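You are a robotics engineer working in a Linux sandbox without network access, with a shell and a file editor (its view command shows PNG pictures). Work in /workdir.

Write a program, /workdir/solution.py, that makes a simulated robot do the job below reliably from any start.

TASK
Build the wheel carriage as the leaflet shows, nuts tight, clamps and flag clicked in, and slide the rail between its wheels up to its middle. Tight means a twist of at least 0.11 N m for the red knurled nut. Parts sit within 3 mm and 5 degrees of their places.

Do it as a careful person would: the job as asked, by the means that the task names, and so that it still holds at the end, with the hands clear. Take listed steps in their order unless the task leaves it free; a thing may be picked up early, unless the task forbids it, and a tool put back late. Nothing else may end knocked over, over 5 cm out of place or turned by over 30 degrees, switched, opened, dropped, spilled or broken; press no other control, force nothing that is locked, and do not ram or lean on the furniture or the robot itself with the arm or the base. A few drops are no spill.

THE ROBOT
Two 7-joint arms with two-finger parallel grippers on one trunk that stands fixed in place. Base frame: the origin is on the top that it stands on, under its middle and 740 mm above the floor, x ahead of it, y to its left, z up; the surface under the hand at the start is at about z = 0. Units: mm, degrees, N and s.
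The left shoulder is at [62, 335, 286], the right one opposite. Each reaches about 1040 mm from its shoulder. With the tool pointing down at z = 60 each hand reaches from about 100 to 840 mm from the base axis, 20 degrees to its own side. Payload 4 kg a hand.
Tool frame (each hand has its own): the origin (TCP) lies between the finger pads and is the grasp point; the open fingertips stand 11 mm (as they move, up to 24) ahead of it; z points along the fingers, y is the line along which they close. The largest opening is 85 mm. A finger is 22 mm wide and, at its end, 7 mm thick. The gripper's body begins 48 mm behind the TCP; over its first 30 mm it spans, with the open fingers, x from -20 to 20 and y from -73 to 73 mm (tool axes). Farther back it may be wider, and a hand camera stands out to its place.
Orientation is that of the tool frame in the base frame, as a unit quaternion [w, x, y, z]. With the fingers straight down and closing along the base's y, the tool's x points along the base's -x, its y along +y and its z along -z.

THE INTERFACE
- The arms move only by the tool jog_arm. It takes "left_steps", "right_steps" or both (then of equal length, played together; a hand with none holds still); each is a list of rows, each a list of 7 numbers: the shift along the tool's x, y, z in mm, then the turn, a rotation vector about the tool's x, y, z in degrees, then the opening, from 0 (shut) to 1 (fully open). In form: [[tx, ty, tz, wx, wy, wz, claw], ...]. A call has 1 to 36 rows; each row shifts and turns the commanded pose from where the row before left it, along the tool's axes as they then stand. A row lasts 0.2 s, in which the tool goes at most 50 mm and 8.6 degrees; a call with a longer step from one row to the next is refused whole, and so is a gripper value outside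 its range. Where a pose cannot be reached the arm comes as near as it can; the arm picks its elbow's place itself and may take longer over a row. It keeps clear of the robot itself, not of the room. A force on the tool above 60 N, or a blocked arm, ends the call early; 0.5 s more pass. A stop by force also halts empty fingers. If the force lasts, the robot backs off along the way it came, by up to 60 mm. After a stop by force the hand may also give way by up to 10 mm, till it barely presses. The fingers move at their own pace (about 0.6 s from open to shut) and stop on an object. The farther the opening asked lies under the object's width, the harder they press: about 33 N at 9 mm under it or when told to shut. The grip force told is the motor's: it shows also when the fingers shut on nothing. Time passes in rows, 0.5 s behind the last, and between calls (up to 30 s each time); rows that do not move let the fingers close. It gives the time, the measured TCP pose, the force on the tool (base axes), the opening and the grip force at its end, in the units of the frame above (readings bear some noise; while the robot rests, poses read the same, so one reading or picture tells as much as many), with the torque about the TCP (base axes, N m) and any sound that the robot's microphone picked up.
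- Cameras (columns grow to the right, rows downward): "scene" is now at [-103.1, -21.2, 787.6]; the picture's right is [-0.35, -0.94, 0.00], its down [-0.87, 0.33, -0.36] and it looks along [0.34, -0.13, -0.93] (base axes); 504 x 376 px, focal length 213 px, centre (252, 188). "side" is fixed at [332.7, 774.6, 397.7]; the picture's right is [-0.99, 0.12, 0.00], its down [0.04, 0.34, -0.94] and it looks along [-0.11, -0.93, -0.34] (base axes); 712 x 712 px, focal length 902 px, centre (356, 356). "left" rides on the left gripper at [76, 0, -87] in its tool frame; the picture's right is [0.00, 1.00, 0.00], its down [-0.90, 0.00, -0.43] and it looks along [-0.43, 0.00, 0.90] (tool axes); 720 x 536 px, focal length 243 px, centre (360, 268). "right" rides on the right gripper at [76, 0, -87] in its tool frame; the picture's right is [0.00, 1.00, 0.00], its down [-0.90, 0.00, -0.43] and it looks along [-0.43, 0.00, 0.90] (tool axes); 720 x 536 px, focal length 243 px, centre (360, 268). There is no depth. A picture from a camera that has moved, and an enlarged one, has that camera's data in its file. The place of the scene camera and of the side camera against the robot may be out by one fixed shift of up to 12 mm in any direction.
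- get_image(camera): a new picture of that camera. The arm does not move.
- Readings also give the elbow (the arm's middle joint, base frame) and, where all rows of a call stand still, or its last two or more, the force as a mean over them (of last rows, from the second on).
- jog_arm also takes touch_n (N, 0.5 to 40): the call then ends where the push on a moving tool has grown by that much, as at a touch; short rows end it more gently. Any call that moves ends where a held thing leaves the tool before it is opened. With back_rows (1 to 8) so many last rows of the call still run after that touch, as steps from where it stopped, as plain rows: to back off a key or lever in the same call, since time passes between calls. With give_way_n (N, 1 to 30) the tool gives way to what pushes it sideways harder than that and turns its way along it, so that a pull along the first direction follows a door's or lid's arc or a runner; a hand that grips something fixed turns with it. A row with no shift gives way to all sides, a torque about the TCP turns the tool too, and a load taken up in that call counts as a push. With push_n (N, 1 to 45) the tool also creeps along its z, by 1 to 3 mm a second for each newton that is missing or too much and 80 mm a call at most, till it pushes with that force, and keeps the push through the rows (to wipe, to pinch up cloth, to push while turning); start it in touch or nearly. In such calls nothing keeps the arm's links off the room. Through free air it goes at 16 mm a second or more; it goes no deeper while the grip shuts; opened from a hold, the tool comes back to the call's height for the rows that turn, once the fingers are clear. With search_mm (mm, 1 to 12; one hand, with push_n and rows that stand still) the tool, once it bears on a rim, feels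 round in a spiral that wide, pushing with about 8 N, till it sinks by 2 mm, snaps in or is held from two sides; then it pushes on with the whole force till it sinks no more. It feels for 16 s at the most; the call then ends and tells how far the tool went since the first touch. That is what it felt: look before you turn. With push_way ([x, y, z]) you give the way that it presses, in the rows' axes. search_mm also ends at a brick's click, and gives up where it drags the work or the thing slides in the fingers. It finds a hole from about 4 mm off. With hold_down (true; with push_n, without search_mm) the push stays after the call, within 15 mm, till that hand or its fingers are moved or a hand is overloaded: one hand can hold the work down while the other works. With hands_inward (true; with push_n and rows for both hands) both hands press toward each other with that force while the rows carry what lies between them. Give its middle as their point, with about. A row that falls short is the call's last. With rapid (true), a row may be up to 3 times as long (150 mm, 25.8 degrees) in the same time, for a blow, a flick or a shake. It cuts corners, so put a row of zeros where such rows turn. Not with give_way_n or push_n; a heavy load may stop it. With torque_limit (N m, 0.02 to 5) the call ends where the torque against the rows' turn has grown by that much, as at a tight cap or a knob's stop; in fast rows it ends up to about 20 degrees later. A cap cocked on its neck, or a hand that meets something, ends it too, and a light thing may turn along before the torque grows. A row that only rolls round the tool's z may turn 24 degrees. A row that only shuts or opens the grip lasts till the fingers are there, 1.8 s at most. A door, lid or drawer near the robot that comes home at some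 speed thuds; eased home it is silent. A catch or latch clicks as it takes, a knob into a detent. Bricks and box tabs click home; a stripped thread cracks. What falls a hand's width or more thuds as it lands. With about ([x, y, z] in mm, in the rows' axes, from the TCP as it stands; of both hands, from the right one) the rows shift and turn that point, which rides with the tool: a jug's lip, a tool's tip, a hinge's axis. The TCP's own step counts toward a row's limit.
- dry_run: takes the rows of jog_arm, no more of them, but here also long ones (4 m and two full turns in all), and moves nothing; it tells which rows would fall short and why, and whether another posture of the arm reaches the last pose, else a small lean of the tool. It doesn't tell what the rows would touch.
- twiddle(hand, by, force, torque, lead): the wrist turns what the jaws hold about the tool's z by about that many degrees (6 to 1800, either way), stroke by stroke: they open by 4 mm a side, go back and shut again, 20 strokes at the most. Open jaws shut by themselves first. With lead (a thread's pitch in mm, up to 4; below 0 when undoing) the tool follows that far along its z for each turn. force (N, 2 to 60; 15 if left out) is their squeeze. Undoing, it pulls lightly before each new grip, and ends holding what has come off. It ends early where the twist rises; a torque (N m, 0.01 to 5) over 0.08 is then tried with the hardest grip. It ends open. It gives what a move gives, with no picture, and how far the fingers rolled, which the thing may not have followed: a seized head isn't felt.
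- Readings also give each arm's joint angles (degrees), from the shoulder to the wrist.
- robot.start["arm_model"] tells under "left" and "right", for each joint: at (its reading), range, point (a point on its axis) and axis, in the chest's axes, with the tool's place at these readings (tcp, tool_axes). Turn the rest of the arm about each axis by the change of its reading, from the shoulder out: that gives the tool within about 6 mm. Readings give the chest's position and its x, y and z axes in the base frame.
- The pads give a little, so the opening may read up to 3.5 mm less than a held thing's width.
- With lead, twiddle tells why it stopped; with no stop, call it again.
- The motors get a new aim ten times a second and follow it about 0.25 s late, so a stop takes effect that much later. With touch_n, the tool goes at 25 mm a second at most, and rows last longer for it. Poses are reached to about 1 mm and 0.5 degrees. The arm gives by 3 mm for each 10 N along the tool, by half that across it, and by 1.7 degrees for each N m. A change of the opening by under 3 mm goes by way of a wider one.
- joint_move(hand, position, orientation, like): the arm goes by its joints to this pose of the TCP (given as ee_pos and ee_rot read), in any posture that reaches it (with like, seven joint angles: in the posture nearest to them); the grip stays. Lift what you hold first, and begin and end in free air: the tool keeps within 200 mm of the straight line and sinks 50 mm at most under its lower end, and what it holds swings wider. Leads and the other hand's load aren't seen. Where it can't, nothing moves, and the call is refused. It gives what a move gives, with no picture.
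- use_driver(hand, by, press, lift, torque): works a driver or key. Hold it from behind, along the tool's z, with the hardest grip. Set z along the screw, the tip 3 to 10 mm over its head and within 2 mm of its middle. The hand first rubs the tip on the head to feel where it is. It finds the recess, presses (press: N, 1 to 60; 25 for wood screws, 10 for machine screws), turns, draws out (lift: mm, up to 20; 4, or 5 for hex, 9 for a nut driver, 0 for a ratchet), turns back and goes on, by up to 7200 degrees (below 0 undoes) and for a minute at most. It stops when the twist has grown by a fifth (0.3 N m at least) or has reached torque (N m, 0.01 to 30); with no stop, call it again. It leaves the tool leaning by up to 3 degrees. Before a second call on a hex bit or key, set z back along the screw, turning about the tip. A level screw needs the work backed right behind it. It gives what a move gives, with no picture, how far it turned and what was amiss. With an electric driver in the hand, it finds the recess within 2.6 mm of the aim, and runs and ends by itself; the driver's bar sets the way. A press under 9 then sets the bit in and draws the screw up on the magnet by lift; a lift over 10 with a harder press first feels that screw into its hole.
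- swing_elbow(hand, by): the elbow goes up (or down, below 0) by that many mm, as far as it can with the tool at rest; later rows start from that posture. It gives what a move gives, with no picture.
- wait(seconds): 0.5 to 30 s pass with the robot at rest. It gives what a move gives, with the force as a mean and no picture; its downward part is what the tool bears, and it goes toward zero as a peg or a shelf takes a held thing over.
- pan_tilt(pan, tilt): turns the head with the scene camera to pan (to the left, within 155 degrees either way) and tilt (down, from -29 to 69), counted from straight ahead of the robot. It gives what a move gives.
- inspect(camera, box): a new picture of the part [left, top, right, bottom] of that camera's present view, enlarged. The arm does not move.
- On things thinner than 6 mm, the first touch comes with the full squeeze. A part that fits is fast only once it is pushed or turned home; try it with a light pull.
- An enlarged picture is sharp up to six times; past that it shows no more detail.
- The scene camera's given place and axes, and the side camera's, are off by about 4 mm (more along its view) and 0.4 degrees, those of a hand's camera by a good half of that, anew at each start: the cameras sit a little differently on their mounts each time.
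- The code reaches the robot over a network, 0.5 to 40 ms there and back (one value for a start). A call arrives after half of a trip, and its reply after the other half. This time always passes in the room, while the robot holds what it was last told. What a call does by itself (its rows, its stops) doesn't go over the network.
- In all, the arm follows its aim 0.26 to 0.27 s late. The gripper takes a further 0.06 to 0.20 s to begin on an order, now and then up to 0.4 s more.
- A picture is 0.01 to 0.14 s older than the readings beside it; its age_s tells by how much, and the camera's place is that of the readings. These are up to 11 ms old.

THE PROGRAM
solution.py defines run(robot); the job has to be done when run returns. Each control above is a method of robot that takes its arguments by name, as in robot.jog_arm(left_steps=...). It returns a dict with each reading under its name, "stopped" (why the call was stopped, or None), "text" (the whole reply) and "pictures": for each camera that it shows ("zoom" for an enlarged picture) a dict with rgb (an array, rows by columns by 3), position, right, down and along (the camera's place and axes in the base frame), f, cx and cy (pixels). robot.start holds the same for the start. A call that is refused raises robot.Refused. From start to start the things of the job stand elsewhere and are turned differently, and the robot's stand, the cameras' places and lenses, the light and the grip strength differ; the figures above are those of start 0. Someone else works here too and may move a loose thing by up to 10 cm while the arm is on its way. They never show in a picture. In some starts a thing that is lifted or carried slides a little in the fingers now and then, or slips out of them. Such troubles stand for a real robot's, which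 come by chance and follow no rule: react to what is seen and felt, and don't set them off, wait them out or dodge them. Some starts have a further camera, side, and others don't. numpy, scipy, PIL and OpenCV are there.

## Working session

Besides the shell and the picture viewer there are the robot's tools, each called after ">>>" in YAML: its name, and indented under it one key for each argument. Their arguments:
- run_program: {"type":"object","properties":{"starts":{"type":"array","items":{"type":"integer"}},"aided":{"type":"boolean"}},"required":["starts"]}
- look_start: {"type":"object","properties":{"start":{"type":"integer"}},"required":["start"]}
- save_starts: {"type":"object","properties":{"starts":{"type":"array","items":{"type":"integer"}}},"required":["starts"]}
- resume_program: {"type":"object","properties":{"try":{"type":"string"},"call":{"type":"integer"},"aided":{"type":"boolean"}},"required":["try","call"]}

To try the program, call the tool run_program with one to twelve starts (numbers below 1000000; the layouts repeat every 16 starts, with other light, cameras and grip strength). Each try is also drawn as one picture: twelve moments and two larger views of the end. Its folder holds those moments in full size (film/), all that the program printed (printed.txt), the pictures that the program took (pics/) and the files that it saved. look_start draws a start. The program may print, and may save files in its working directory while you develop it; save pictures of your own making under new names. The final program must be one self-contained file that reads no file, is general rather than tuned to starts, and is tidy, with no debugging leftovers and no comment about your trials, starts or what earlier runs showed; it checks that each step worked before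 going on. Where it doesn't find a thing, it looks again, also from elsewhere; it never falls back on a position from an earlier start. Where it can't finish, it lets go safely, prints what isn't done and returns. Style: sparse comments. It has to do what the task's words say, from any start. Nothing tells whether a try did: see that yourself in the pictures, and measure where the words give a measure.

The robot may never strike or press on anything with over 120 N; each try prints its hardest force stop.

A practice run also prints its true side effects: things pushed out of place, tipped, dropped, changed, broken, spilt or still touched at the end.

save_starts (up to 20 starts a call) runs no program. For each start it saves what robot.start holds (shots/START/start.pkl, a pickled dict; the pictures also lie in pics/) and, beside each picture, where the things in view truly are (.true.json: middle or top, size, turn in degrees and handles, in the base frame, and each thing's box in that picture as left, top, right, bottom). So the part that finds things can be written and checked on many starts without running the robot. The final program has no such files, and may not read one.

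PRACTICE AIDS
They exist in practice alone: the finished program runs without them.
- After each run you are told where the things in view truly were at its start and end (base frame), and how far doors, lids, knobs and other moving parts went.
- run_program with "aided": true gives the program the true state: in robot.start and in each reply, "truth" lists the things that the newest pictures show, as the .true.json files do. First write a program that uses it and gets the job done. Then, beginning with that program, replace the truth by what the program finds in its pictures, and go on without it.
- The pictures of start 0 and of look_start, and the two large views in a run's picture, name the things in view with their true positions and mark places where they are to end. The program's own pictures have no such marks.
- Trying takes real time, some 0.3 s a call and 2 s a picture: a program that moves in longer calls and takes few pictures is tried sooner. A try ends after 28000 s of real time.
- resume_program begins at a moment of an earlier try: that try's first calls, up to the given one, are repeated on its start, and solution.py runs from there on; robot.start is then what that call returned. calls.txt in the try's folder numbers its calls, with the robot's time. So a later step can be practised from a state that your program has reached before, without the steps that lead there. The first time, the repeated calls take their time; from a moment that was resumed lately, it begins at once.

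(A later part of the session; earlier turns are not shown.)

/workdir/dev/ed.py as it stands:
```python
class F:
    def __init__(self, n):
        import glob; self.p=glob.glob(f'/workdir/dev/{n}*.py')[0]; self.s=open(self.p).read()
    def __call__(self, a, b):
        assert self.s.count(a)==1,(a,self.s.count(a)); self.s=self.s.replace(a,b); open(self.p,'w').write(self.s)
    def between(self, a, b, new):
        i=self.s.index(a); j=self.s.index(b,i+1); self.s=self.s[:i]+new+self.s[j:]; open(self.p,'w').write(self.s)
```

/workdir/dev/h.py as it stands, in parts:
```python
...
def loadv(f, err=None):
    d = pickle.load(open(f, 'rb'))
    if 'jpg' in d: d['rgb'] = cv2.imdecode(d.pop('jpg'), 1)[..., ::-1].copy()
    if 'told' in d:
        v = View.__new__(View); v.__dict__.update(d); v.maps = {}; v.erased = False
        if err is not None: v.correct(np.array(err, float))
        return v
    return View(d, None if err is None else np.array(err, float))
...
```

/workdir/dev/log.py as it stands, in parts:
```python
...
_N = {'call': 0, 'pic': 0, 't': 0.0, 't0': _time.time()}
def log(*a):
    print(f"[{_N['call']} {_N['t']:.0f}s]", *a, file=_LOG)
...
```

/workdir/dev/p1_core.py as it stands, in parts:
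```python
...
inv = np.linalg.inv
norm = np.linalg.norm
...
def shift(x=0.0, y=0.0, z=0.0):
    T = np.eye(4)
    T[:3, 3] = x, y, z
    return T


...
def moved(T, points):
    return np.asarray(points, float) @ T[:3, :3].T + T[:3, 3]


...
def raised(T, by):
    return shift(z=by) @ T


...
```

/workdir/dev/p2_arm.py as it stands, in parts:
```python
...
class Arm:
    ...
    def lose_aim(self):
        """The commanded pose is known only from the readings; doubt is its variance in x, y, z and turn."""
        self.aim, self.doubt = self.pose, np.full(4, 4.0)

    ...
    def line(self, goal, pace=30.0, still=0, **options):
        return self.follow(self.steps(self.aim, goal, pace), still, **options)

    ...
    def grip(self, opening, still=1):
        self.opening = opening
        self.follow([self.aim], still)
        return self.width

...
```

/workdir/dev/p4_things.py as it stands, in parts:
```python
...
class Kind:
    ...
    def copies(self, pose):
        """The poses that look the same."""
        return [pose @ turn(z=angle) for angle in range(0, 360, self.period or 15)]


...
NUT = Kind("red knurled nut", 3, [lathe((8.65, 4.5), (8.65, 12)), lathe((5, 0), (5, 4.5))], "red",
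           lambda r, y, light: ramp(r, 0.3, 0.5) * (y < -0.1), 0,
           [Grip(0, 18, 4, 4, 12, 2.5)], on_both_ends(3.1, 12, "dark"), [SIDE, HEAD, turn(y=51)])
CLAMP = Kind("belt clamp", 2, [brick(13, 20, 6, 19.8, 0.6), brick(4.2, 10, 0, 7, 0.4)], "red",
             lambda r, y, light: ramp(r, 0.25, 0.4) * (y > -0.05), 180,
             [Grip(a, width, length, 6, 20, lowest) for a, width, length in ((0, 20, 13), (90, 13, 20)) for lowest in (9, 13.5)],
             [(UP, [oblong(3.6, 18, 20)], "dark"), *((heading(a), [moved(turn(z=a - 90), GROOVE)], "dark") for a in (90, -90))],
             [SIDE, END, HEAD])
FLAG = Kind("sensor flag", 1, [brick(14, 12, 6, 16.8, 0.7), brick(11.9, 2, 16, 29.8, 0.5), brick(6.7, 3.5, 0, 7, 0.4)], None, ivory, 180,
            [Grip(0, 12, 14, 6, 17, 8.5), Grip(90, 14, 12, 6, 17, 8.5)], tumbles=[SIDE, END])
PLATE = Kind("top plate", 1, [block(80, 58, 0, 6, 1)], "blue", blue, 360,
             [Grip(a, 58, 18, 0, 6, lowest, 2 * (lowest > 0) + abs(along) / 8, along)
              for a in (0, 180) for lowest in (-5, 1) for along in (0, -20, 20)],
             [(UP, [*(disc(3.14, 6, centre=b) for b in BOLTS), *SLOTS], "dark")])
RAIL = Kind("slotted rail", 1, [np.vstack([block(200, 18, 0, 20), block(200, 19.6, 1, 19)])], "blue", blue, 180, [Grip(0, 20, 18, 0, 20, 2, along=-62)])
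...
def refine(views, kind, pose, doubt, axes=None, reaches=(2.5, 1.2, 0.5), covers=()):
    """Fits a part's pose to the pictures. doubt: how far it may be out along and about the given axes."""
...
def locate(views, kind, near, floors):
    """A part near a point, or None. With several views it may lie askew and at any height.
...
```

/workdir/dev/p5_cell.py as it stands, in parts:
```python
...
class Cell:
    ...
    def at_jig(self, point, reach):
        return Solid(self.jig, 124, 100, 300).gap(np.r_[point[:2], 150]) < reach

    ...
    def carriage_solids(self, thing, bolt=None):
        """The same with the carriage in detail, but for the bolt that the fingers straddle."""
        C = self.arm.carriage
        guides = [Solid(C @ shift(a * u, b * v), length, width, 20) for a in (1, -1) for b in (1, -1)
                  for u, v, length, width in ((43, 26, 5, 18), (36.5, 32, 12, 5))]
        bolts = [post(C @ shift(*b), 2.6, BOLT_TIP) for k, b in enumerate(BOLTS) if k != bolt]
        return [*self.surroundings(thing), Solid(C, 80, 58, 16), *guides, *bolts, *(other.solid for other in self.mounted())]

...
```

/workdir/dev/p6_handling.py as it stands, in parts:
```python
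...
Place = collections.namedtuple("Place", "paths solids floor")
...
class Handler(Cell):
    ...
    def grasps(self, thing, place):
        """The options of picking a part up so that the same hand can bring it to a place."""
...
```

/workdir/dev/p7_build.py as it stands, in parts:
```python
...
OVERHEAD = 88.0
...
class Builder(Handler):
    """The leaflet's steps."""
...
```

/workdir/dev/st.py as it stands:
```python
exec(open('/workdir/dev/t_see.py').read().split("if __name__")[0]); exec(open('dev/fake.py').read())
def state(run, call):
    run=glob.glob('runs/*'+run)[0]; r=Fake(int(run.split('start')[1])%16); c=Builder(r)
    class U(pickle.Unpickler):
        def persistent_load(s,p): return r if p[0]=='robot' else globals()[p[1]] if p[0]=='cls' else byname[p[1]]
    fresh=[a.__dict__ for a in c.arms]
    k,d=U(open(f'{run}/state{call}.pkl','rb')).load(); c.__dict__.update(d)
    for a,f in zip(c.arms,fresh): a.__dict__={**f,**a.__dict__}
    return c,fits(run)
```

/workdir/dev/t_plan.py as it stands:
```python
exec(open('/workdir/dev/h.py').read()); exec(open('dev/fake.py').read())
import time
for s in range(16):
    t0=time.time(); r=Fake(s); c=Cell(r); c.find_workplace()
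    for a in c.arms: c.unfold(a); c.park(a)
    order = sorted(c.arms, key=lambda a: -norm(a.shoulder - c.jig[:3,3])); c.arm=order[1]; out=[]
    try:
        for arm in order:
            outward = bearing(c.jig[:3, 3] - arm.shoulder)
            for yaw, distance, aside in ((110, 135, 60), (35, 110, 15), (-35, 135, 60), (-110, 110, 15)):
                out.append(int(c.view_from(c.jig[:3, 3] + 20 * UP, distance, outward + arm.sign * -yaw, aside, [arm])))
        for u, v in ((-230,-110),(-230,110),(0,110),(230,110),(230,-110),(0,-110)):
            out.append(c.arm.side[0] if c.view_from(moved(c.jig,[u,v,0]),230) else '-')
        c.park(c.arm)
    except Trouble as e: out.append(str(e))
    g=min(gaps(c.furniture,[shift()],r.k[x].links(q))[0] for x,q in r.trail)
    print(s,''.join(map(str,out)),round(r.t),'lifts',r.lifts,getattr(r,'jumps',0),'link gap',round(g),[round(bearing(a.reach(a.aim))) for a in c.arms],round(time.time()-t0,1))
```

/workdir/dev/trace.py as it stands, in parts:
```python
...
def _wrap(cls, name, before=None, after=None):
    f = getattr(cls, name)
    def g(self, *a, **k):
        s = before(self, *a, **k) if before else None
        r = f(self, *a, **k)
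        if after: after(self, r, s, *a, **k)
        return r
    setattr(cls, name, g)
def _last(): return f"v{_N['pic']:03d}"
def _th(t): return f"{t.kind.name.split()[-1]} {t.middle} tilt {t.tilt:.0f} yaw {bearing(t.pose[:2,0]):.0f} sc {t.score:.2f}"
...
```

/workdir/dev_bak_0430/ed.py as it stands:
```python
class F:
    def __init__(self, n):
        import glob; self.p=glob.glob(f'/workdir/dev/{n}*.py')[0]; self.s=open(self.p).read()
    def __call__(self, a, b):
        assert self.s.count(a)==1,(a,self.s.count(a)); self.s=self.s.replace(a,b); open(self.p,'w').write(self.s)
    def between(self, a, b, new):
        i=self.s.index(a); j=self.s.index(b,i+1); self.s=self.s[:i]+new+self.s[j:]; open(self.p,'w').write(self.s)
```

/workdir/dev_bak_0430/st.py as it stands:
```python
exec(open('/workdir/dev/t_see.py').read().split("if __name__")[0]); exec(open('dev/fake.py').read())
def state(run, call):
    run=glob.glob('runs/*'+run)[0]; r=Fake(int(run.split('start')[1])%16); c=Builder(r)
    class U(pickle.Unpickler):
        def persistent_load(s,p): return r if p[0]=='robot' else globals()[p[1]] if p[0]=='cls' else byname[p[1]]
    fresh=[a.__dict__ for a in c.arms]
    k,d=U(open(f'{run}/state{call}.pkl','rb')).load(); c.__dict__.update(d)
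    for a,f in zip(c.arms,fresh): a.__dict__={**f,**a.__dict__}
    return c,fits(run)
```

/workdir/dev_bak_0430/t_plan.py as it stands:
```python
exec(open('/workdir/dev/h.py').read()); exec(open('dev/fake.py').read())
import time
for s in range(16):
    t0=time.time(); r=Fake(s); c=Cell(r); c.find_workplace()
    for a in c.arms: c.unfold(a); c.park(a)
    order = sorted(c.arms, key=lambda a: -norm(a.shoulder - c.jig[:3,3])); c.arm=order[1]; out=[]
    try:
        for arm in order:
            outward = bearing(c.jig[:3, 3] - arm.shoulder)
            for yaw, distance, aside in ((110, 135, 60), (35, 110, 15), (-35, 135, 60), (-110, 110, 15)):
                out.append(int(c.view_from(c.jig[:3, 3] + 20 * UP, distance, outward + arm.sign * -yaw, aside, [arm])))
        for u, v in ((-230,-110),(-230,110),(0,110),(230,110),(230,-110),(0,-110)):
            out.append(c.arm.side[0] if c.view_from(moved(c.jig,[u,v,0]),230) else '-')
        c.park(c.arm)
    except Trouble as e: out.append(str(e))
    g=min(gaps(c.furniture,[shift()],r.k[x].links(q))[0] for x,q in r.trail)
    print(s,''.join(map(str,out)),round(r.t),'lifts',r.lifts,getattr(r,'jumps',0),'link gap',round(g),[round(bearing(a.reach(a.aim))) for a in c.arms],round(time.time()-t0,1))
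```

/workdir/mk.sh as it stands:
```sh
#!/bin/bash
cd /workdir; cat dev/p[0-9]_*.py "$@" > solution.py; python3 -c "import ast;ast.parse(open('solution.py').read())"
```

```bash
cd /workdir && cat > /tmp/e.py <<'EOF'
exec(open('dev/ed.py').read())
f=F('p4')
f.between("        wide = tilting * kind.large\n","        score = np.mean([presence","""        if tilting and kind.large:
            share, pose = refine(views, kind, start, [6, 6, 10, 12 * (kind is PLATE), 12, 10], start, (8, 6, 4, 2, 1, 0.5))
        else:
            doubt = [3, 3, 4 * lifting, 3 * tilting, 3 * tilting, 10 * bool(spins)]
            share, pose = refine(views, kind, start, doubt, reaches=(3 + kind.radius / 30, 2, 1, 0.5))
""")
EOF
python3 /tmp/e.py; cat > dev/drop.py <<'EOF'

# dev: let go of held parts at random moments
import random as _rnd
_D = {'cell': None, 'armed': None, 'rng': None, 'count': collections.Counter(), 'source': None}
_PROFILES = globals().get('_PROFILES', [{PLATE: 4, NUT: 1, FLAG: 2, CLAMP: 1, RAIL: 2}, {FLAG: 3, CLAMP: 2, RAIL: 4}])
_wrap(Builder, 'prepare', after=lambda c, r, s: _D.update(cell=c, rng=_rnd.Random(int(abs(c.jig[0, 3]) * 1e4)), n=_PROFILES[int(abs(c.jig[0, 3]) * 1e3) % len(_PROFILES)]))
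def _choose(c):
    t, rng = c.held, _D['rng']
    if _D['count'][_N['step']] >= _D['n'].get(t.kind, 0) or t.tilt > 30: return None
    m, far = rng.random(), norm((c.source - c.arm.carriage)[:2, 3])
    if m < 0.15: return ('lift', c.source[2, 3] + rng.uniform(15, 45))
    if t.kind is RAIL: return ('time', rng.randint(8, 30)) if m < 0.45 else ('rail', rng.uniform(5, 155))
    if m < 0.45 and far > 100: return ('near', rng.uniform(80, far))
    if m < 0.75: return ('near', rng.uniform(25, 80))
    return ('low', rng.uniform(67, 85) if m < 0.9 else rng.uniform(54, 62))
_follow = Arm.follow
def _follow_drop(arm, poses, still=0, **options):
    c, poses = _D['cell'], list(poses)
    if c and c.held is not None and c.source is not _D['source']:
        _D['source'], _D['armed'], _D['rows'] = c.source, _choose(c), 0
    if c and c.held is not None and _D['armed'] and poses and arm is c.arm and not set(options) - {'touch_n'}:
        mode, x = _D['armed']
        P = [moved(inv(arm.carriage), (T @ inv(c.held.hold))[:3, 3]) for T in poses]
        hit = [{'near': norm(p[:2]) < x and p[2] > 45, 'low': norm(p[:2]) < 40 and p[2] < x, 'lift': p[2] > x, 'time': _D['rows'] + k > x,
                'rail': abs(p[1]) < 6 and abs(p[0]) < x and p[2] < 26}[mode] for k, p in enumerate(P)]
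        _D['rows'] += len(poses)
        if any(hit):
            k = hit.index(True)
            if k and (stop := _follow(arm, poses[:k], 0, **options)): return stop
            _D['armed'] = None; _D['count'][_N['step']] += 1
            log('DROP', c.held.kind.name, mode, P[k])
            opening = arm.opening; arm.opening = c.span + 7
            _follow(arm, poses[k:k + 1], 3); arm.opening = opening
            if mode in ('low', 'rail') and P[k][2] < 64 and c.held.kind in (NUT, CLAMP, FLAG, RAIL):
                arm.width = 0; arm.reply = dict(arm.reply, stopped='left')
            else: _follow(arm, [arm.aim], 3)
            arm.lose_aim()
            return 'the held thing left the tool'
    return _follow(arm, poses, still, **options)
Arm.follow = _follow_drop
def _no_tighten(self, nut, bolt):
    self.arm.opening = 28; self.arm.line(raised(self.arm.aim, 40), 10)
Builder.tighten = _no_tighten
_screw = Builder.screw_on
def screw_on(c, bolt):
    if NUT in _D['n']: _screw(c, bolt)
Builder.screw_on = screw_on
_attempt = Builder.attempt
def _go_on(c, step, *a):
    r = _attempt(c, step, *a)
    if r and (len(a) == 2 and a[0] in (FLAG, CLAMP) or step.__name__ == 'screw_on'):
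        print('FAILED', step.__name__, r); log('FAILED', r); _attempt(c, c.back_off); return None
    return r
Builder.attempt = _go_on
_wrap(Handler, 'scan_jig', after=lambda c, r, s, k, y: log('scan jig', _last(), [_th(t) for t in c.things if c.at_jig(t.middle, 30)]))
_wrap(Handler, 'regrip', after=lambda c, r, s, p: log('regrip', r, c.arm.width))
EOF
cat > dev/t_tilt.py <<'EOF'
exec(open('/workdir/dev/st.py').read())
import time
for run,call,names in (('031_start17',419,(69,70)),('031_start15',332,(52,53)),('031_start0',362,(52,53))):
    c,F=state(run,call)
    vs=[loadv(f'runs/{run}/v{n:03d}.pkl') for n in names][::-1]
    near=[d for d in F if d['view']==f'v{names[1]:03d}'][0]['pose'][:3,3]
    t0=time.time(); t=locate(vs,PLATE,near,c.floors); print(t.middle,t.tilt,t.score,time.time()-t0)
    c.things=[x for x in c.things if x.kind is not PLATE]+[t]
    seat=shift(0,0,46)
    place=Place([[raised(T, OVERHEAD - seat[2, 3]), T] for T in PLATE.copies(c.arm.carriage@seat)], c.carriage_solids(t, None), None)
    o=sorted(c.grasps(t,place),key=lambda o:o.price); print(len(o),[(round(x.price,1),x.grip.along,x.grip.lowest,x.arm.side) for x in o[:4]],time.time()-t0)
EOF
python3 dev/t_tilt.py; python3 dev/t_plan.py
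```

```text
[361.55  -5.     7.06] 7.977188688539843 1.7262747162700713 1.5456979274749756
20 [(np.float64(4.6), -20, -5, 'right'), (np.float64(6.1), 20, -5, 'right'), (np.float64(6.6), -20, 1, 'right'), (np.float64(6.7), 20, -5, 'left')] 1.880239725112915
[236.41 168.82  11.48] 17.185512556307092 1.627139863733777 1.5113060474395752
24 [(np.float64(10.8), 0, -5, 'right'), (np.float64(10.8), 0, -5, 'right'), (np.float64(11.8), 0, -5, 'right'), (np.float64(11.8), 0, -5, 'right')] 1.8620836734771729
[264.   -75.49  11.84] 12.793709237712024 1.6997984486713782 1.315495491027832
11 [(np.float64(1.2), 0, -5, 'left'), (np.float64(1.7), 0, -5, 'left'), (np.float64(1.8), 0, -5, 'left'), (np.float64(2.6), 0, -5, 'left')] 1.4854333400726318
0 11111111------ 113 lifts 0 11 link gap 40 [-80, 80] 1.5
1 11111111------ 107 lifts 0 10 link gap 40 [-80, 80] 1.5
2 11111111------ 117 lifts 0 11 link gap 40 [-80, 80] 1.7
3 11111111------ 70 lifts 0 5 link gap 40 [-80, -25] 1.3
4 11111111------ 76 lifts 0 6 link gap 40 [-80, -25] 1.3
5 11111111------ 114 lifts 0 11 link gap 40 [-80, 80] 1.5
6 11111111------ 70 lifts 0 5 link gap 40 [-80, -25] 1.3
7 11111111------ 75 lifts 0 6 link gap 40 [-80, -25] 1.3
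8 11111111------ 122 lifts 0 12 link gap 40 [-80, 80] 1.5
9 11111111------ 66 lifts 0 4 link gap 36 [-80, -45] 1.2
10 11111111------ 77 lifts 0 6 link gap 40 [-80, -25] 1.3
11 11111111------ 117 lifts 0 11 link gap 40 [-80, 80] 1.5
12 11111111------ 77 lifts 0 6 link gap 40 [-80, -25] 1.3
13 11111111------ 108 lifts 0 9 link gap 40 [-80, 80] 1.5
14 11111111------ 104 lifts 0 9 link gap 40 [-80, 80] 1.5
15 11111111------ 83 lifts 0 7 link gap 40 [25, 80] 1.4
```

```bash
cd /workdir && ./mk.sh dev/log.py dev/trace.py dev/drop.py
```

```text
(no output)
```

>>> run_program:
  starts: [2,4,6,7,8,9,10,11]
  aided: true

```text
start 2: the program ran to its end; ended at 2920 s after 2091 calls; force stops 0; side effects: vc base tipped; vc nut on the floor; vc base was pushed out of place; picture: runs/032_start2/film.png
truly, at the start (base frame, mm): round spacer middle [151.0, -115.0, 5.0], turned -127.0 degrees; guide wheel middle [257.0, 136.0, 5.0], turned -111.0 degrees; round spacer middle [74.0, 36.0, 5.0], turned 93.0 degrees; round spacer middle [315.0, 117.0, 5.0], turned 57.0 degrees; guide wheel middle [334.0, 184.0, 5.0], turned -125.0 degrees; round spacer middle [294.0, -74.0, 5.0], turned 21.0 degrees; guide wheel middle [419.0, 243.0, 5.0], turned -83.0 degrees; round spacer middle [256.0, 232.0, 5.0], turned -72.0 degrees; hex spacer middle [450.0, 323.0, 5.0], turned 176.0 degrees; top plate middle [324.0, -176.0, 18.0], turned -102.0 degrees; slotted rail middle [400.0, 47.0, 10.0], turned -81.0 degrees; red knurled nut middle [58.0, -56.0, 6.0], turned -159.0 degrees; red knurled nut middle [201.0, -112.0, 6.0], turned -115.0 degrees; red knurled nut middle [104.0, -189.0, 6.0], turned -53.0 degrees; belt clamp middle [295.0, -237.0, 16.0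], turned -102.0 degrees; belt clamp middle [288.0, -271.0, 16.0], turned -102.0 degrees
truly, at the end (base frame, mm): round spacer middle [197.0, 141.0, 11.0], turned -105.0 degrees; guide wheel middle [204.0, 116.0, 53.0], turned -105.0 degrees; round spacer middle [209.0, 92.0, 11.0], turned 76.0 degrees; round spacer middle [213.0, 113.0, 53.0], turned 75.0 degrees; guide wheel middle [199.0, 94.0, 12.0], turned -104.0 degrees; round spacer middle [186.0, 98.0, 11.0], turned 75.0 degrees; guide wheel middle [207.0, 138.0, 12.0], turned 75.0 degrees; round spacer middle [217.0, 135.0, 11.0], turned -105.0 degrees; hex spacer middle [193.0, 119.0, 53.0], turned 75.0 degrees; top plate middle [222.0, 112.0, 32.0], turned -101.0 degrees; slotted rail middle [250.0, -4.0, 16.0], turned -93.0 degrees; red knurled nut middle [232.0, 108.0, 53.0], turned -105.0 degrees; red knurled nut middle [-421.0, 156.0, -731.0], turned 163.0 degrees; red knurled nut middle [227.0, 87.0, 11.0], turned -105.0 degrees; belt clamp middle [313.0, 277.0, 7.0], turned 126.0 degrees; belt clamp middle [288.0, -271.0, 16.0], turned -102.0 degrees
FAILED screw_on no red knurled nut is to be found
FAILED click_in the carriage is not in its place in the jig
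FAILED click_in the carriage is not in its place in the jig
FAILED click_in the carriage is not in its place in the jig
Stopped: the carriage is not in its place in the jig. Not done: slide the rail in up to its middle.
2091 calls 2920 s; real 3011 ['the round spacer is not between the fingers', 'ped on its way: the held thing left the tool', 'the top plate slipped out of the fingers', 'ped on its way: the held thing left the tool', 'the top plate slipped out of the fingers', '; the commanded pose is now the measured one', 'the top plate slipped out of the fingers', '; the commanded pose is now the measured one']

start 4: the program ran to its end; ended at 1220 s after 843 calls; force stops 0; side effects: none; picture: runs/032_start4/film.png
truly, at the start (base frame, mm): round spacer middle [267.0, -327.0, 5.0], turned 108.0 degrees; guide wheel middle [402.0, -134.0, 5.0], turned -60.0 degrees; round spacer middle [170.0, -61.0, 5.0], turned -84.0 degrees; round spacer middle [271.0, -199.0, 5.0], turned 150.0 degrees; guide wheel middle [328.0, -137.0, 5.0], turned -24.0 degrees; round spacer middle [377.0, 37.0, 5.0], turned -128.0 degrees; guide wheel middle [241.0, -57.0, 5.0], turned -48.0 degrees; round spacer middle [309.0, -207.0, 5.0], turned -101.0 degrees; hex spacer middle [512.0, -210.0, 5.0], turned -136.0 degrees; top plate middle [591.0, -333.0, 18.0], turned -33.0 degrees; slotted rail middle [476.0, -112.0, 10.0], turned -43.0 degrees; red knurled nut middle [380.0, -448.0, 6.0], turned -177.0 degrees; red knurled nut middle [418.0, -466.0, 6.0], turned -22.0 degrees; red knurled nut middle [551.0, -437.0, 6.0], turned -56.0 degrees; belt clamp middle [637.0, -382.0, 16.0], turned -33.0 degrees; belt clamp middle [666.0, -402.0, 16.0],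 turned -33.0 degrees
truly, at the end (base frame, mm): round spacer middle [414.0, -249.0, 21.0], turned 38.0 degrees; guide wheel middle [399.0, -295.0, 31.0], turned -6.0 degrees; round spacer middle [414.0, -249.0, 41.0], turned 147.0 degrees; round spacer middle [399.0, -294.0, 41.0], turned -162.0 degrees; guide wheel middle [445.0, -280.0, 31.0], turned -31.0 degrees; round spacer middle [445.0, -280.0, 41.0], turned -145.0 degrees; guide wheel middle [414.0, -249.0, 31.0], turned 171.0 degrees; round spacer middle [445.0, -280.0, 21.0], turned 158.0 degrees; hex spacer middle [399.0, -295.0, 21.0], turned 108.0 degrees; top plate middle [414.0, -278.0, 49.0], turned -45.0 degrees; slotted rail middle [414.0, -280.0, 32.0], turned 135.0 degrees; red knurled nut middle [380.0, -448.0, 6.0], turned -177.0 degrees; red knurled nut middle [418.0, -466.0, 6.0], turned -22.0 degrees; red knurled nut middle [551.0, -437.0, 6.0], turned -56.0 degrees; belt clamp middle [425.0, -309.0, 57.0], turned -44.0 degrees; belt clamp middle [384.0, -268.0, 57.0], turned -44.0 degrees
843 calls 1220 s; real 1900 ['the sensor flag slipped out of the fingers', 'the sensor flag slipped out of the fingers', 'the sensor flag slipped out of the fingers', 'ped on its way: the held thing left the tool', 'the belt clamp slipped out of the fingers', 'the belt clamp slipped out of the fingers', 'ped on its way: the held thing left the tool', 'the belt clamp slipped out of the fingers']

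start 6: the program ran to its end; ended at 1998 s after 1431 calls; force stops 0; side effects: none; picture: runs/032_start6/film.png
truly, at the start (base frame, mm): round spacer middle [265.0, -49.0, 5.0], turned 110.0 degrees; guide wheel middle [319.0, -151.0, 5.0], turned -171.0 degrees; round spacer middle [519.0, -218.0, 5.0], turned 11.0 degrees; round spacer middle [107.0, -94.0, 5.0], turned -51.0 degrees; guide wheel middle [254.0, -137.0, 5.0], turned 147.0 degrees; round spacer middle [90.0, -172.0, 5.0], turned -26.0 degrees; guide wheel middle [231.0, -91.0, 5.0], turned -45.0 degrees; round spacer middle [432.0, -254.0, 5.0], turned 153.0 degrees; hex spacer middle [252.0, -234.0, 5.0], turned -166.0 degrees; top plate middle [496.0, -410.0, 18.0], turned -29.0 degrees; slotted rail middle [415.0, -145.0, 10.0], turned -50.0 degrees; red knurled nut middle [228.0, -445.0, 6.0], turned 39.0 degrees; red knurled nut middle [374.0, -393.0, 6.0], turned -75.0 degrees; red knurled nut middle [312.0, -438.0, 6.0], turned -83.0 degrees; belt clamp middle [545.0, -456.0, 16.0], turned -29.0 degrees; belt clamp middle [576.0, -473.0, 16.0], turned -29.0 degrees
truly, at the end (base frame, mm): round spacer middle [328.0, -294.0, 41.0], turned 167.0 degrees; guide wheel middle [328.0, -294.0, 31.0], turned -110.0 degrees; round spacer middle [342.0, -249.0, 21.0], turned 11.0 degrees; round spacer middle [343.0, -248.0, 41.0], turned -59.0 degrees; guide wheel middle [374.0, -279.0, 31.0], turned 147.0 degrees; round spacer middle [374.0, -279.0, 41.0], turned -26.0 degrees; guide wheel middle [343.0, -248.0, 31.0], turned -23.0 degrees; round spacer middle [373.0, -279.0, 21.0], turned 168.0 degrees; hex spacer middle [328.0, -293.0, 21.0], turned -158.0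 degrees; top plate middle [343.0, -278.0, 49.0], turned -45.0 degrees; slotted rail middle [344.0, -279.0, 30.0], turned 135.0 degrees; red knurled nut middle [188.0, -505.0, 9.0], turned 58.0 degrees; red knurled nut middle [346.0, -311.0, 22.0], turned 102.0 degrees; red knurled nut middle [328.0, -294.0, 64.0], turned -83.0 degrees; belt clamp middle [353.0, -309.0, 56.0], turned -46.0 degrees; belt clamp middle [312.0, -268.0, 56.0], turned -46.0 degrees
FAILED screw_on the red knurled nut cannot be reached
FAILED screw_on the red knurled nut cannot be reached
1431 calls 1998 s; real 2465 ['the top plate slipped out of the fingers', 'ped on its way: the held thing left the tool', 'the top plate slipped out of the fingers', 'the top plate slipped out of the fingers', 'the top plate slipped out of the fingers', 'e red knurled nut slipped out of the fingers', 'ped on its way: the held thing left the tool', 'e red knurled nut slipped out of the fingers']

start 7: the program ran to its end; ended at 1331 s after 947 calls; force stops 0; side effects: none; picture: runs/032_start7/film.png
truly, at the start (base frame, mm): round spacer middle [457.0, -346.0, 5.0], turned 21.0 degrees; guide wheel middle [251.0, -242.0, 5.0], turned -44.0 degrees; round spacer middle [274.0, -332.0, 5.0], turned 163.0 degrees; round spacer middle [422.0, -160.0, 5.0], turned 37.0 degrees; guide wheel middle [281.0, -87.0, 5.0], turned -73.0 degrees; round spacer middle [319.0, -151.0, 5.0], turned -112.0 degrees; guide wheel middle [204.0, -62.0, 5.0], turned -32.0 degrees; round spacer middle [361.0, -10.0, 5.0], turned -157.0 degrees; hex spacer middle [298.0, -307.0, 5.0], turned -59.0 degrees; top plate middle [535.0, -286.0, 18.0], turned -61.0 degrees; slotted rail middle [489.0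, -106.0, 10.0], turned -41.0 degrees; red knurled nut middle [383.0, -411.0, 6.0], turned -67.0 degrees; red knurled nut middle [352.0, -371.0, 6.0], turned -13.0 degrees; red knurled nut middle [462.0, -510.0, 6.0], turned -49.0 degrees; belt clamp middle [553.0, -350.0, 16.0], turned -61.0 degrees; belt clamp middle [569.0, -381.0, 16.0], turned -61.0 degrees
truly, at the end (base frame, mm): round spacer middle [364.0, -259.0, 41.0], turned -164.0 degrees; guide wheel middle [364.0, -259.0, 31.0], turned 149.0 degrees; round spacer middle [409.0, -244.0, 41.0], turned 123.0 degrees; round spacer middle [409.0, -244.0, 21.0], turned -8.0 degrees; guide wheel middle [409.0, -244.0, 31.0], turned -113.0 degrees; round spacer middle [378.0, -213.0, 21.0], turned 166.0 degrees; guide wheel middle [378.0, -213.0, 31.0], turned 142.0 degrees; round spacer middle [378.0, -213.0, 41.0], turned 29.0 degrees; hex spacer middle [364.0, -259.0, 21.0], turned -67.0 degrees; top plate middle [378.0, -243.0, 49.0], turned -45.0 degrees; slotted rail middle [378.0, -243.0, 30.0], turned -45.0 degrees; red knurled nut middle [383.0, -411.0, 6.0], turned -67.0 degrees; red knurled nut middle [352.0, -371.0, 6.0], turned -13.0 degrees; red knurled nut middle [462.0, -510.0, 6.0], turned -49.0 degrees; belt clamp middle [389.0, -273.0, 57.0], turned -44.0 degrees; belt clamp middle [440.0, -111.0, 7.0], turned -17.0 degrees
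FAILED click_in the belt clamp cannot be reached
947 calls 1332 s; real 1759 ['the sensor flag slipped out of the fingers', 'ped on its way: the held thing left the tool', 'the sensor flag slipped out of the fingers', 'the sensor flag cannot be reached', 'the sensor flag cannot be reached', 'ped on its way: the held thing left the tool', 'the sensor flag slipped out of the fingers', 'the belt clamp slipped out of the fingers']

start 8: the program ran to its end; ended at 1704 s after 1311 calls; force stops 0; side effects: none; picture: runs/032_start8/film.png
truly, at the start (base frame, mm): round spacer middle [390.0, 188.0, 5.0], turned -100.0 degrees; guide wheel middle [218.0, 168.0, 5.0], turned 149.0 degrees; round spacer middle [352.0, 8.0, 5.0], turned -62.0 degrees; round spacer middle [311.0, 214.0, 5.0], turned -20.0 degrees; guide wheel middle [323.0, 172.0, 5.0], turned -57.0 degrees; round spacer middle [154.0, 140.0, 5.0], turned 67.0 degrees; guide wheel middle [373.0, 248.0, 5.0], turned -60.0 degrees; round spacer middle [444.0, 273.0, 5.0], turned 169.0 degrees; hex spacer middle [382.0, 57.0, 5.0], turned 11.0 degrees; top plate middle [277.0, -187.0, 18.0], turned -88.0 degrees; slotted rail middle [434.0, 61.0, 10.0], turned -93.0 degrees; red knurled nut middle [216.0, -98.0, 6.0], turned -83.0 degrees; red knurled nut middle [161.0, -26.0, 6.0], turned -61.0 degrees; red knurled nut middle [184.0, -137.0, 6.0], turned -80.0 degrees; belt clamp middle [263.0, -253.0, 16.0], turned -88.0 degrees; belt clamp middle [264.0, -288.0, 16.0], turned -88.0 degrees
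truly, at the end (base frame, mm): round spacer middle [267.0, -12.0, 41.0], turned -57.0 degrees; guide wheel middle [224.0, 10.0, 31.0], turned 124.0 degrees; round spacer middle [267.0, -12.0, 21.0], turned -12.0 degrees; round spacer middle [225.0, 10.0, 41.0], turned -42.0 degrees; guide wheel middle [267.0, -12.0, 31.0], turned -12.0 degrees; round spacer middle [267.0, 32.0, 21.0], turned 52.0 degrees; guide wheel middle [267.0, 32.0, 31.0], turned -77.0 degrees; round spacer middle [267.0, 32.0, 41.0], turned 148.0 degrees; hex spacer middle [225.0, 10.0, 21.0], turned 30.0 degrees; top plate middle [246.0, 11.0, 49.0], turned -90.0 degrees; slotted rail middle [245.0, 9.0, 30.0], turned 91.0 degrees; red knurled nut middle [225.0, 10.0, 64.0], turned -86.0 degrees; red knurled nut middle [266.0, 32.0, 64.0], turned -161.0 degrees; red knurled nut middle [266.0, -12.0, 58.0], turned 150.0 degrees; belt clamp middle [232.0, -18.0, 56.0], turned -90.0 degrees; belt clamp middle [232.0, 40.0, 56.0], turned -89.0 degrees
1311 calls 1704 s; real 2635 ['ped on its way: the held thing left the tool', 'the top plate slipped out of the fingers', 'the top plate slipped out of the fingers', 'the top plate slipped out of the fingers', 'ped on its way: the held thing left the tool', 'e red knurled nut slipped out of the fingers', 'the red knurled nut does not go in', 'ped on its way: the held thing left the tool']

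start 9: the program ran to its end; ended at 1351 s after 977 calls; force stops 0; side effects: none; picture: runs/032_start9/film.png
truly, at the start (base frame, mm): round spacer middle [184.0, -514.0, 5.0], turned 58.0 degrees; guide wheel middle [221.0, -158.0, 5.0], turned -20.0 degrees; round spacer middle [288.0, -493.0, 5.0], turned -112.0 degrees; round spacer middle [320.0, -200.0, 5.0], turned 80.0 degrees; guide wheel middle [160.0, -132.0, 5.0], turned -33.0 degrees; round spacer middle [328.0, -414.0, 5.0], turned -153.0 degrees; guide wheel middle [186.0, -36.0, 5.0], turned -17.0 degrees; round spacer middle [213.0, -334.0, 5.0], turned 110.0 degrees; hex spacer middle [267.0, 17.0, 5.0], turned 129.0 degrees; top plate middle [472.0, -306.0, 18.0], turned -70.0 degrees; slotted rail middle [352.0, -142.0, 10.0], turned -46.0 degrees; red knurled nut middle [362.0, -382.0, 6.0], turned -155.0 degrees; red knurled nut middle [188.0, -458.0, 6.0], turned -37.0 degrees; red knurled nut middle [407.0, -477.0, 6.0], turned -12.0 degrees; belt clamp middle [480.0, -373.0, 16.0], turned -70.0 degrees; belt clamp middle [492.0, -406.0, 16.0], turned -70.0 degrees
truly, at the end (base frame, mm): round spacer middle [272.0, -249.0, 41.0], turned 59.0 degrees; guide wheel middle [257.0, -294.0, 31.0], turned -20.0 degrees; round spacer middle [303.0, -280.0, 41.0], turned -112.0 degrees; round spacer middle [271.0, -249.0, 21.0], turned 67.0 degrees; guide wheel middle [303.0, -280.0, 31.0], turned -31.0 degrees; round spacer middle [258.0, -294.0, 41.0], turned -150.0 degrees; guide wheel middle [272.0, -249.0, 31.0], turned -62.0 degrees; round spacer middle [302.0, -280.0, 21.0], turned 110.0 degrees; hex spacer middle [257.0, -295.0, 21.0], turned 136.0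 degrees; top plate middle [277.0, -296.0, 44.0], turned -48.0 degrees; slotted rail middle [352.0, -142.0, 10.0], turned -46.0 degrees; red knurled nut middle [362.0, -382.0, 6.0], turned -155.0 degrees; red knurled nut middle [188.0, -458.0, 6.0], turned -37.0 degrees; red knurled nut middle [407.0, -477.0, 6.0], turned -12.0 degrees; belt clamp middle [480.0, -373.0, 16.0], turned -70.0 degrees; belt clamp middle [492.0, -406.0, 16.0], turned -70.0 degrees
Stopped: no top plate is to be found. Not done: put the top plate on; screw a nut tight on the lone bolt; screw a nut tight on the first bolt of the pair; screw a nut tight on the second bolt of the pair; click the sensor flag in; click a belt clamp in; click a belt clamp in; slide the rail in up to its middle.
977 calls 1351 s; real 1557 ['the round spacer is not between the fingers', 'the top plate slipped out of the fingers', 'ped on its way: the held thing left the tool', 'the top plate slipped out of the fingers', 'no top plate is to be found', 'no top plate is to be found', 'the top plate cannot be reached', 'no top plate is to be found']

start 10: the program ran to its end; ended at 1626 s after 1223 calls; force stops 0; side effects: none; picture: runs/032_start10/film.png
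truly, at the start (base frame, mm): round spacer middle [198.0, -154.0, 5.0], turned -8.0 degrees; guide wheel middle [183.0, -85.0, 5.0], turned -80.0 degrees; round spacer middle [353.0, -103.0, 5.0], turned 144.0 degrees; round spacer middle [168.0, -283.0, 5.0], turned -165.0 degrees; guide wheel middle [261.0, -57.0, 5.0], turned -63.0 degrees; round spacer middle [420.0, -156.0, 5.0], turned -56.0 degrees; guide wheel middle [176.0, -17.0, 5.0], turned -82.0 degrees; round spacer middle [271.0, 92.0, 5.0], turned 28.0 degrees; hex spacer middle [220.0, 23.0, 5.0], turned 144.0 degrees; top plate middle [500.0, -222.0, 18.0], turned -52.0 degrees; slotted rail middle [408.0, -55.0, 10.0], turned -39.0 degrees; red knurled nut middle [379.0, -275.0, 6.0], turned -71.0 degrees; red knurled nut middle [443.0, -318.0, 6.0], turned -24.0 degrees; red knurled nut middle [475.0, -382.0, 6.0], turned -10.0 degrees; belt clamp middle [527.0, -283.0, 16.0], turned -52.0 degrees; belt clamp middle [549.0, -310.0, 16.0], turned -52.0 degrees
truly, at the end (base frame, mm): round spacer middle [293.0, -188.0, 41.0], turned -141.0 degrees; guide wheel middle [339.0, -173.0, 31.0], turned -118.0 degrees; round spacer middle [339.0, -173.0, 21.0], turned 62.0 degrees; round spacer middle [338.0, -173.0, 41.0], turned 157.0 degrees; guide wheel middle [293.0, -188.0, 31.0], turned 163.0 degrees; round spacer middle [307.0, -142.0, 21.0], turned 53.0 degrees; guide wheel middle [308.0, -142.0, 31.0], turned -74.0 degrees; round spacer middle [308.0, -142.0, 41.0], turned 35.0 degrees; hex spacer middle [293.0, -188.0, 21.0], turned 160.0 degrees; top plate middle [308.0, -173.0, 49.0], turned -45.0 degrees; slotted rail middle [308.0, -173.0, 30.0], turned -44.0 degrees; red knurled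 nut middle [389.0, -300.0, 6.0], turned -89.0 degrees; red knurled nut middle [496.0, -371.0, 6.0], turned -33.0 degrees; red knurled nut middle [475.0, -382.0, 6.0], turned -10.0 degrees; belt clamp middle [318.0, -203.0, 57.0], turned 135.0 degrees; belt clamp middle [277.0, -162.0, 56.0], turned -46.0 degrees
FAILED click_in the left arm finds no way to its rest
1223 calls 1626 s; real 2052 ['the sensor flag slipped out of the fingers', 'the sensor flag slipped out of the fingers', 'ped on its way: the held thing left the tool', 'the sensor flag slipped out of the fingers', 'the left arm finds no way to its rest', 'the left arm finds no way to its rest', 'the left arm finds no way to its rest', 'the left arm finds no way to its rest']

start 11: the program ran to its end; ended at 1536 s after 1084 calls; force stops 0; side effects: vc high on the floor; picture: runs/032_start11/film.png
truly, at the start (base frame, mm): round spacer middle [254.0, -107.0, 5.0], turned -107.0 degrees; guide wheel middle [268.0, 113.0, 5.0], turned 113.0 degrees; round spacer middle [277.0, 163.0, 5.0], turned -10.0 degrees; round spacer middle [276.0, 308.0, 5.0], turned -95.0 degrees; guide wheel middle [353.0, 181.0, 5.0], turned -117.0 degrees; round spacer middle [205.0, 116.0, 5.0], turned 49.0 degrees; guide wheel middle [322.0, 234.0, 5.0], turned -90.0 degrees; round spacer middle [435.0, 188.0, 5.0], turned -179.0 degrees; hex spacer middle [105.0, 35.0, 5.0], turned -6.0 degrees; top plate middle [356.0, -164.0, 18.0], turned -96.0 degrees; slotted rail middle [427.0, 43.0, 10.0], turned -87.0 degrees; red knurled nut middle [127.0, -78.0, 6.0], turned -93.0 degrees; red knurled nut middle [198.0, -94.0, 6.0], turned 15.0 degrees; red knurled nut middle [149.0, -221.0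, 6.0], turned 20.0 degrees; belt clamp middle [334.0, -227.0, 16.0], turned -96.0 degrees; belt clamp middle [287.0, -253.0, 7.0], turned 77.0 degrees
truly, at the end (base frame, mm): round spacer middle [267.0, 32.0, 21.0], turned 20.0 degrees; guide wheel middle [225.0, 9.0, 31.0], turned 112.0 degrees; round spacer middle [266.0, -12.0, 21.0], turned -10.0 degrees; round spacer middle [267.0, -13.0, 41.0], turned -96.0 degrees; guide wheel middle [267.0, -12.0, 31.0], turned -116.0 degrees; round spacer middle [-224.0, 33.0, -734.0], turned -174.0 degrees; guide wheel middle [266.0, 32.0, 31.0], turned -90.0 degrees; round spacer middle [225.0, 9.0, 41.0], turned -180.0 degrees; hex spacer middle [225.0, 9.0, 21.0], turned -30.0 degrees; top plate middle [356.0, -164.0, 18.0], turned -96.0 degrees; slotted rail middle [427.0, 43.0, 10.0], turned -87.0 degrees; red knurled nut middle [127.0, -78.0, 6.0], turned -93.0 degrees; red knurled nut middle [198.0, -94.0, 6.0], turned 15.0 degrees; red knurled nut middle [149.0, -221.0, 6.0], turned 20.0 degrees; belt clamp middle [334.0, -227.0, 16.0], turned -96.0 degrees; belt clamp middle [287.0, -253.0, 7.0], turned 77.0 degrees
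Stopped: no round spacer is to be found. Not done: put a round spacer on the second bolt of the pair; put the top plate on; screw a nut tight on the lone bolt; screw a nut tight on the first bolt of the pair; screw a nut tight on the second bolt of the pair; click the sensor flag in; click a belt clamp in; click a belt clamp in; slide the rail in up to its middle.
1084 calls 1536 s; real 1707 ['; the commanded pose is now the measured one', 'the round spacer slipped out of the fingers', 'the round spacer is not between the fingers', 'no round spacer is to be found', 'no round spacer is to be found', 'no round spacer is to be found', 'no round spacer is to be found', 'no round spacer is to be found']
```

```bash
cd /workdir
cat > dev/lg.sh <<'EOF'
#!/bin/bash
# lg.sh RUN FROM TO [all]
f=$(ls -d /workdir/runs/*$1)/log.txt
awk -v a=$2 -v b=$3 '{n=substr($1,2)+0; if(n>=a && n<=b) print}' $f | if [ -z "$4" ]; then grep -v " go \| lower to\| carriage v\| hold v\| best \| jump \| dry \|BACK OFF\|left the tool" | awk '/ scan v| scan jig v[0-9]* \[\]/{n++; if(n>2) next; print; next} {n=0; print}'; else cat; fi | cut -c1-${W:-170}
EOF
chmod +x dev/lg.sh; grep -n "top plate real" runs/032_start2/log.txt | head -1; dev/lg.sh 032_start2 330 900 | head -90
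```

```text
190:[320 418s] ===== thread top plate real 507
[332 433s] picked v053 top plate w 58.1 58.1 hold [-0.9 -0.  14.7] r [  0.3   0.  180. ]
[334 434s] DROP top plate near [93.9 38.7 97.3]
[335 436s] jog_arm heard: thud
[336 438s] TROUBLE the top plate slipped out of the fingers
[341 442s] scan v054 [1, 1, 0, 3, 2, 0, 0, 1]
[347 449s] examine v056 True plate [293.6 -95.8   6.1] tilt 4 yaw -96 sc 2.72
[354 464s] picked v057 top plate w 58.0 58.0 hold [ 1.  -0.  15.8] r [  0.2  -0.  180. ]
[355 464s] DROP top plate near [ 74.4  37.8 100.8]
[356 466s] jog_arm heard: thud
[357 468s] TROUBLE the top plate slipped out of the fingers
[362 472s] scan jig v058 []
[368 478s] examine v060 True plate [290.  -80.8   7.3] tilt 6 yaw -94 sc 2.67
[375 493s] picked v061 top plate w 58.1 58.1 hold [ 0.5  0.  15.6] r [  0.2  -0.  180. ]
[377 495s] TROUBLE the top plate slipped out of the fingers
[382 499s] scan jig v062 ['plate [309.6  23.2   3. ] tilt 0 yaw -89 sc 0.96']
[388 506s] examine v064 True plate [309.2  23.4   7.5] tilt 9 yaw -90 sc 2.71
[404 543s] picked v065 top plate w 58.1 58.1 hold [-12.9  -0.   43.1] r [ 68.8  -0.  166.3]
[414 553s] examine v067 True plate [349.6 254.4   3. ] tilt 0 yaw -89 sc 2.69
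[421 562s] picked v068 top plate w 57.9 57.9 hold [-1.7 -0.  18.4] r [  0.1   0.  180. ]
[423 564s] TROUBLE the top plate slipped out of the fingers
[428 568s] scan v069 [1, 1, 0, 3, 2, 0, 0, 1]
[431 571s] examine v070 True plate [335.  172.9   3. ] tilt 0 yaw -89 sc 2.70
[438 580s] picked v071 top plate w 58.1 58.1 hold [-0.1  0.  19.1] r [   0.3   -0.  -180. ]
[447 592s] DROP top plate low [ 0.   0.  54.2]
[449 595s] TROUBLE the top plate slipped out of the fingers
[454 602s] scan jig v073 ['plate [244.2   9.9  49. ] tilt 0 yaw -89 sc 0.97']
[461 614s] examine v075 True plate [244.4  10.1  48.9] tilt 0 yaw -90 sc 2.65
[469 632s] DROP top plate low [ 0.4 -1.2 48.9]
[471 634s] picked v076 top plate w 58.0 58.0 hold [-0.2  0.  14.5] r [ 0. -0.  0.]
[483 649s] ===== screw_on 0 real 866
[486 651s] examine v078 True nut [ 201.3 -110.6    6. ] tilt 0 yaw 0 sc 2.63
[493 660s] picked v079 red knurled nut w 17.9 17.9 hold [ 0.3 -0.  21.3] r [-0.  -0.3  0. ]
[495 661s] DROP red knurled nut near [ 30.5 -26.6  87.9]
[497 664s] jog_arm heard: thud
[497 664s] TROUBLE the red knurled nut slipped out of the fingers
[502 668s] scan jig v080 []
[505 670s] scan v081 [1, 0, 0, 2, 2, 0, 0, 1]
[531 697s] examine v089 True nut [ 58.4 -55.    6. ] tilt 0 yaw 0 sc 2.49
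[538 706s] picked v090 red knurled nut w 17.8 17.8 hold [ 8.5  0.  20. ] r [-0.  22.4  0. ]
[549 716s] caught v092 False [0.72, 0.48]
[568 737s] ===== screw_on 1 real 1013
[571 739s] scan jig v096 []
[574 741s] scan v097 [1, 0, 0, 1, 2, 0, 0, 1]
[598 763s] examine v105 True nut [ 104.6 -188.3    6. ] tilt 0 yaw 0 sc 2.57
[605 771s] picked v106 red knurled nut w 17.7 17.7 hold [-0.8 -0.  21.2] r [ 0.   0.1 -0. ]
[616 782s] caught v108 False [0.8, 0.8]
[622 789s] DROP red knurled nut low [22.  20.9 58. ]
[623 790s] TROUBLE the red knurled nut slipped out of the fingers
[628 796s] regrip True 17.3
[633 800s] ===== screw_on 2 real 1123
[636 802s] scan jig v111 []
[639 804s] scan v112 [1, 0, 0, 0, 2, 0, 0, 1]
[741 964s] TROUBLE no red knurled nut is to be found
[746 968s] scan jig v136 []
[749 970s] scan v137 [1, 0, 0, 0, 2, 0, 0, 1]
[853 1135s] TROUBLE no red knurled nut is to be found
[858 1139s] scan jig v161 []
[861 1141s] scan v162 [1, 0, 0, 0, 2, 0, 0, 1]
```

```bash
cd /workdir && grep -B14 -A8 "slipped" runs/032_start11/log.txt | cut -c1-200 | head -60
```

```text
[92 132s] hold v020 moved [-0.1 -0.2 -0. ] 0.0deg w 12.0 shares [0.68] pres 0.87
[92 132s] carriage v020 [-0.2 -0. ] -0.1deg [0.7]
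[93 134s] lower to 67.0 f6: +-0.5 side [-0.1 -0.3] F [ 0.  -0.2 -0.4] 
[94 135s] lower to 67.0 f6: +-0.3 side [-0.  -0.4] F [ 0.4  1.  -0.9] 
[96 137s] lower to 58.0 f6: +0.1 side [-0.2  0.6] F [-0.1 -0.4  1.2] 
[97 141s] lower to 13.0 f7: +2.8 side [-0.8  0.3] F [0.3 1.  1.3] STOP
[99 144s] ===== thread round spacer 1 real 151
[101 146s] go left [205.4 115.9  95. ] yaw 0 swing 0 True off [-0.9 -0.  -0.4] J [ 51  17  -6 137   4  26 -61]
[102 146s] examine v021 True spacer [204.3 114.9   5. ] tilt 0 yaw 0 sc 2.51
[105 148s] go left [204.3 114.9  72.5] yaw 0 swing 0 True off [-1.1 -0.3 -0.1] J [ 53  22  -4 139   5  20 -62]
[105 148s] best left price 2.3 [204.3 114.9  25.5] yaw 0 swing 0 open 25.7 of 146
[109 154s] picked v022 round spacer w 11.8 11.8 hold [ 1.1 -0.  20.4] r [ 0.  0. -0.]
[111 157s] jog_arm stopped in row 11 (left hand): the held thing left the tool; the commanded pose is now the measured one
[111 157s] TROUBLE the left arm was stopped on its way: stopped in row 11 (left hand): the held thing left the tool; the commanded pose is now the measured one
[111 157s] TROUBLE the round spacer slipped out of the fingers
[111 157s] BACK OFF
[112 158s] jog_arm heard: thud, thud
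[115 161s] go left [193.3  39.3 170. ] yaw -30 swing 0 True off [0.6 0.7 0.3] J [ 51  14 -16 121   5  47 -40]
[116 161s] scan jig v023 []
[118 163s] go left [100.6  29.3 230. ] yaw -30 swing 0 True off [-0.3 -0.  -0. ] J [ 61   6 -23 116   3  58 -55]
[119 163s] scan v024 [1, 1, 3, 3, 2, 0, 4, 1]
[121 166s] go left [131.8 222.  232.8] yaw -30 swing 12 True off [-1.1  0.   0.6] J [ 45 -11  -7 132  -2  71 -22]
[122 166s] scan v025 [1, 1, 3, 3, 2, 0, 4, 1]
```

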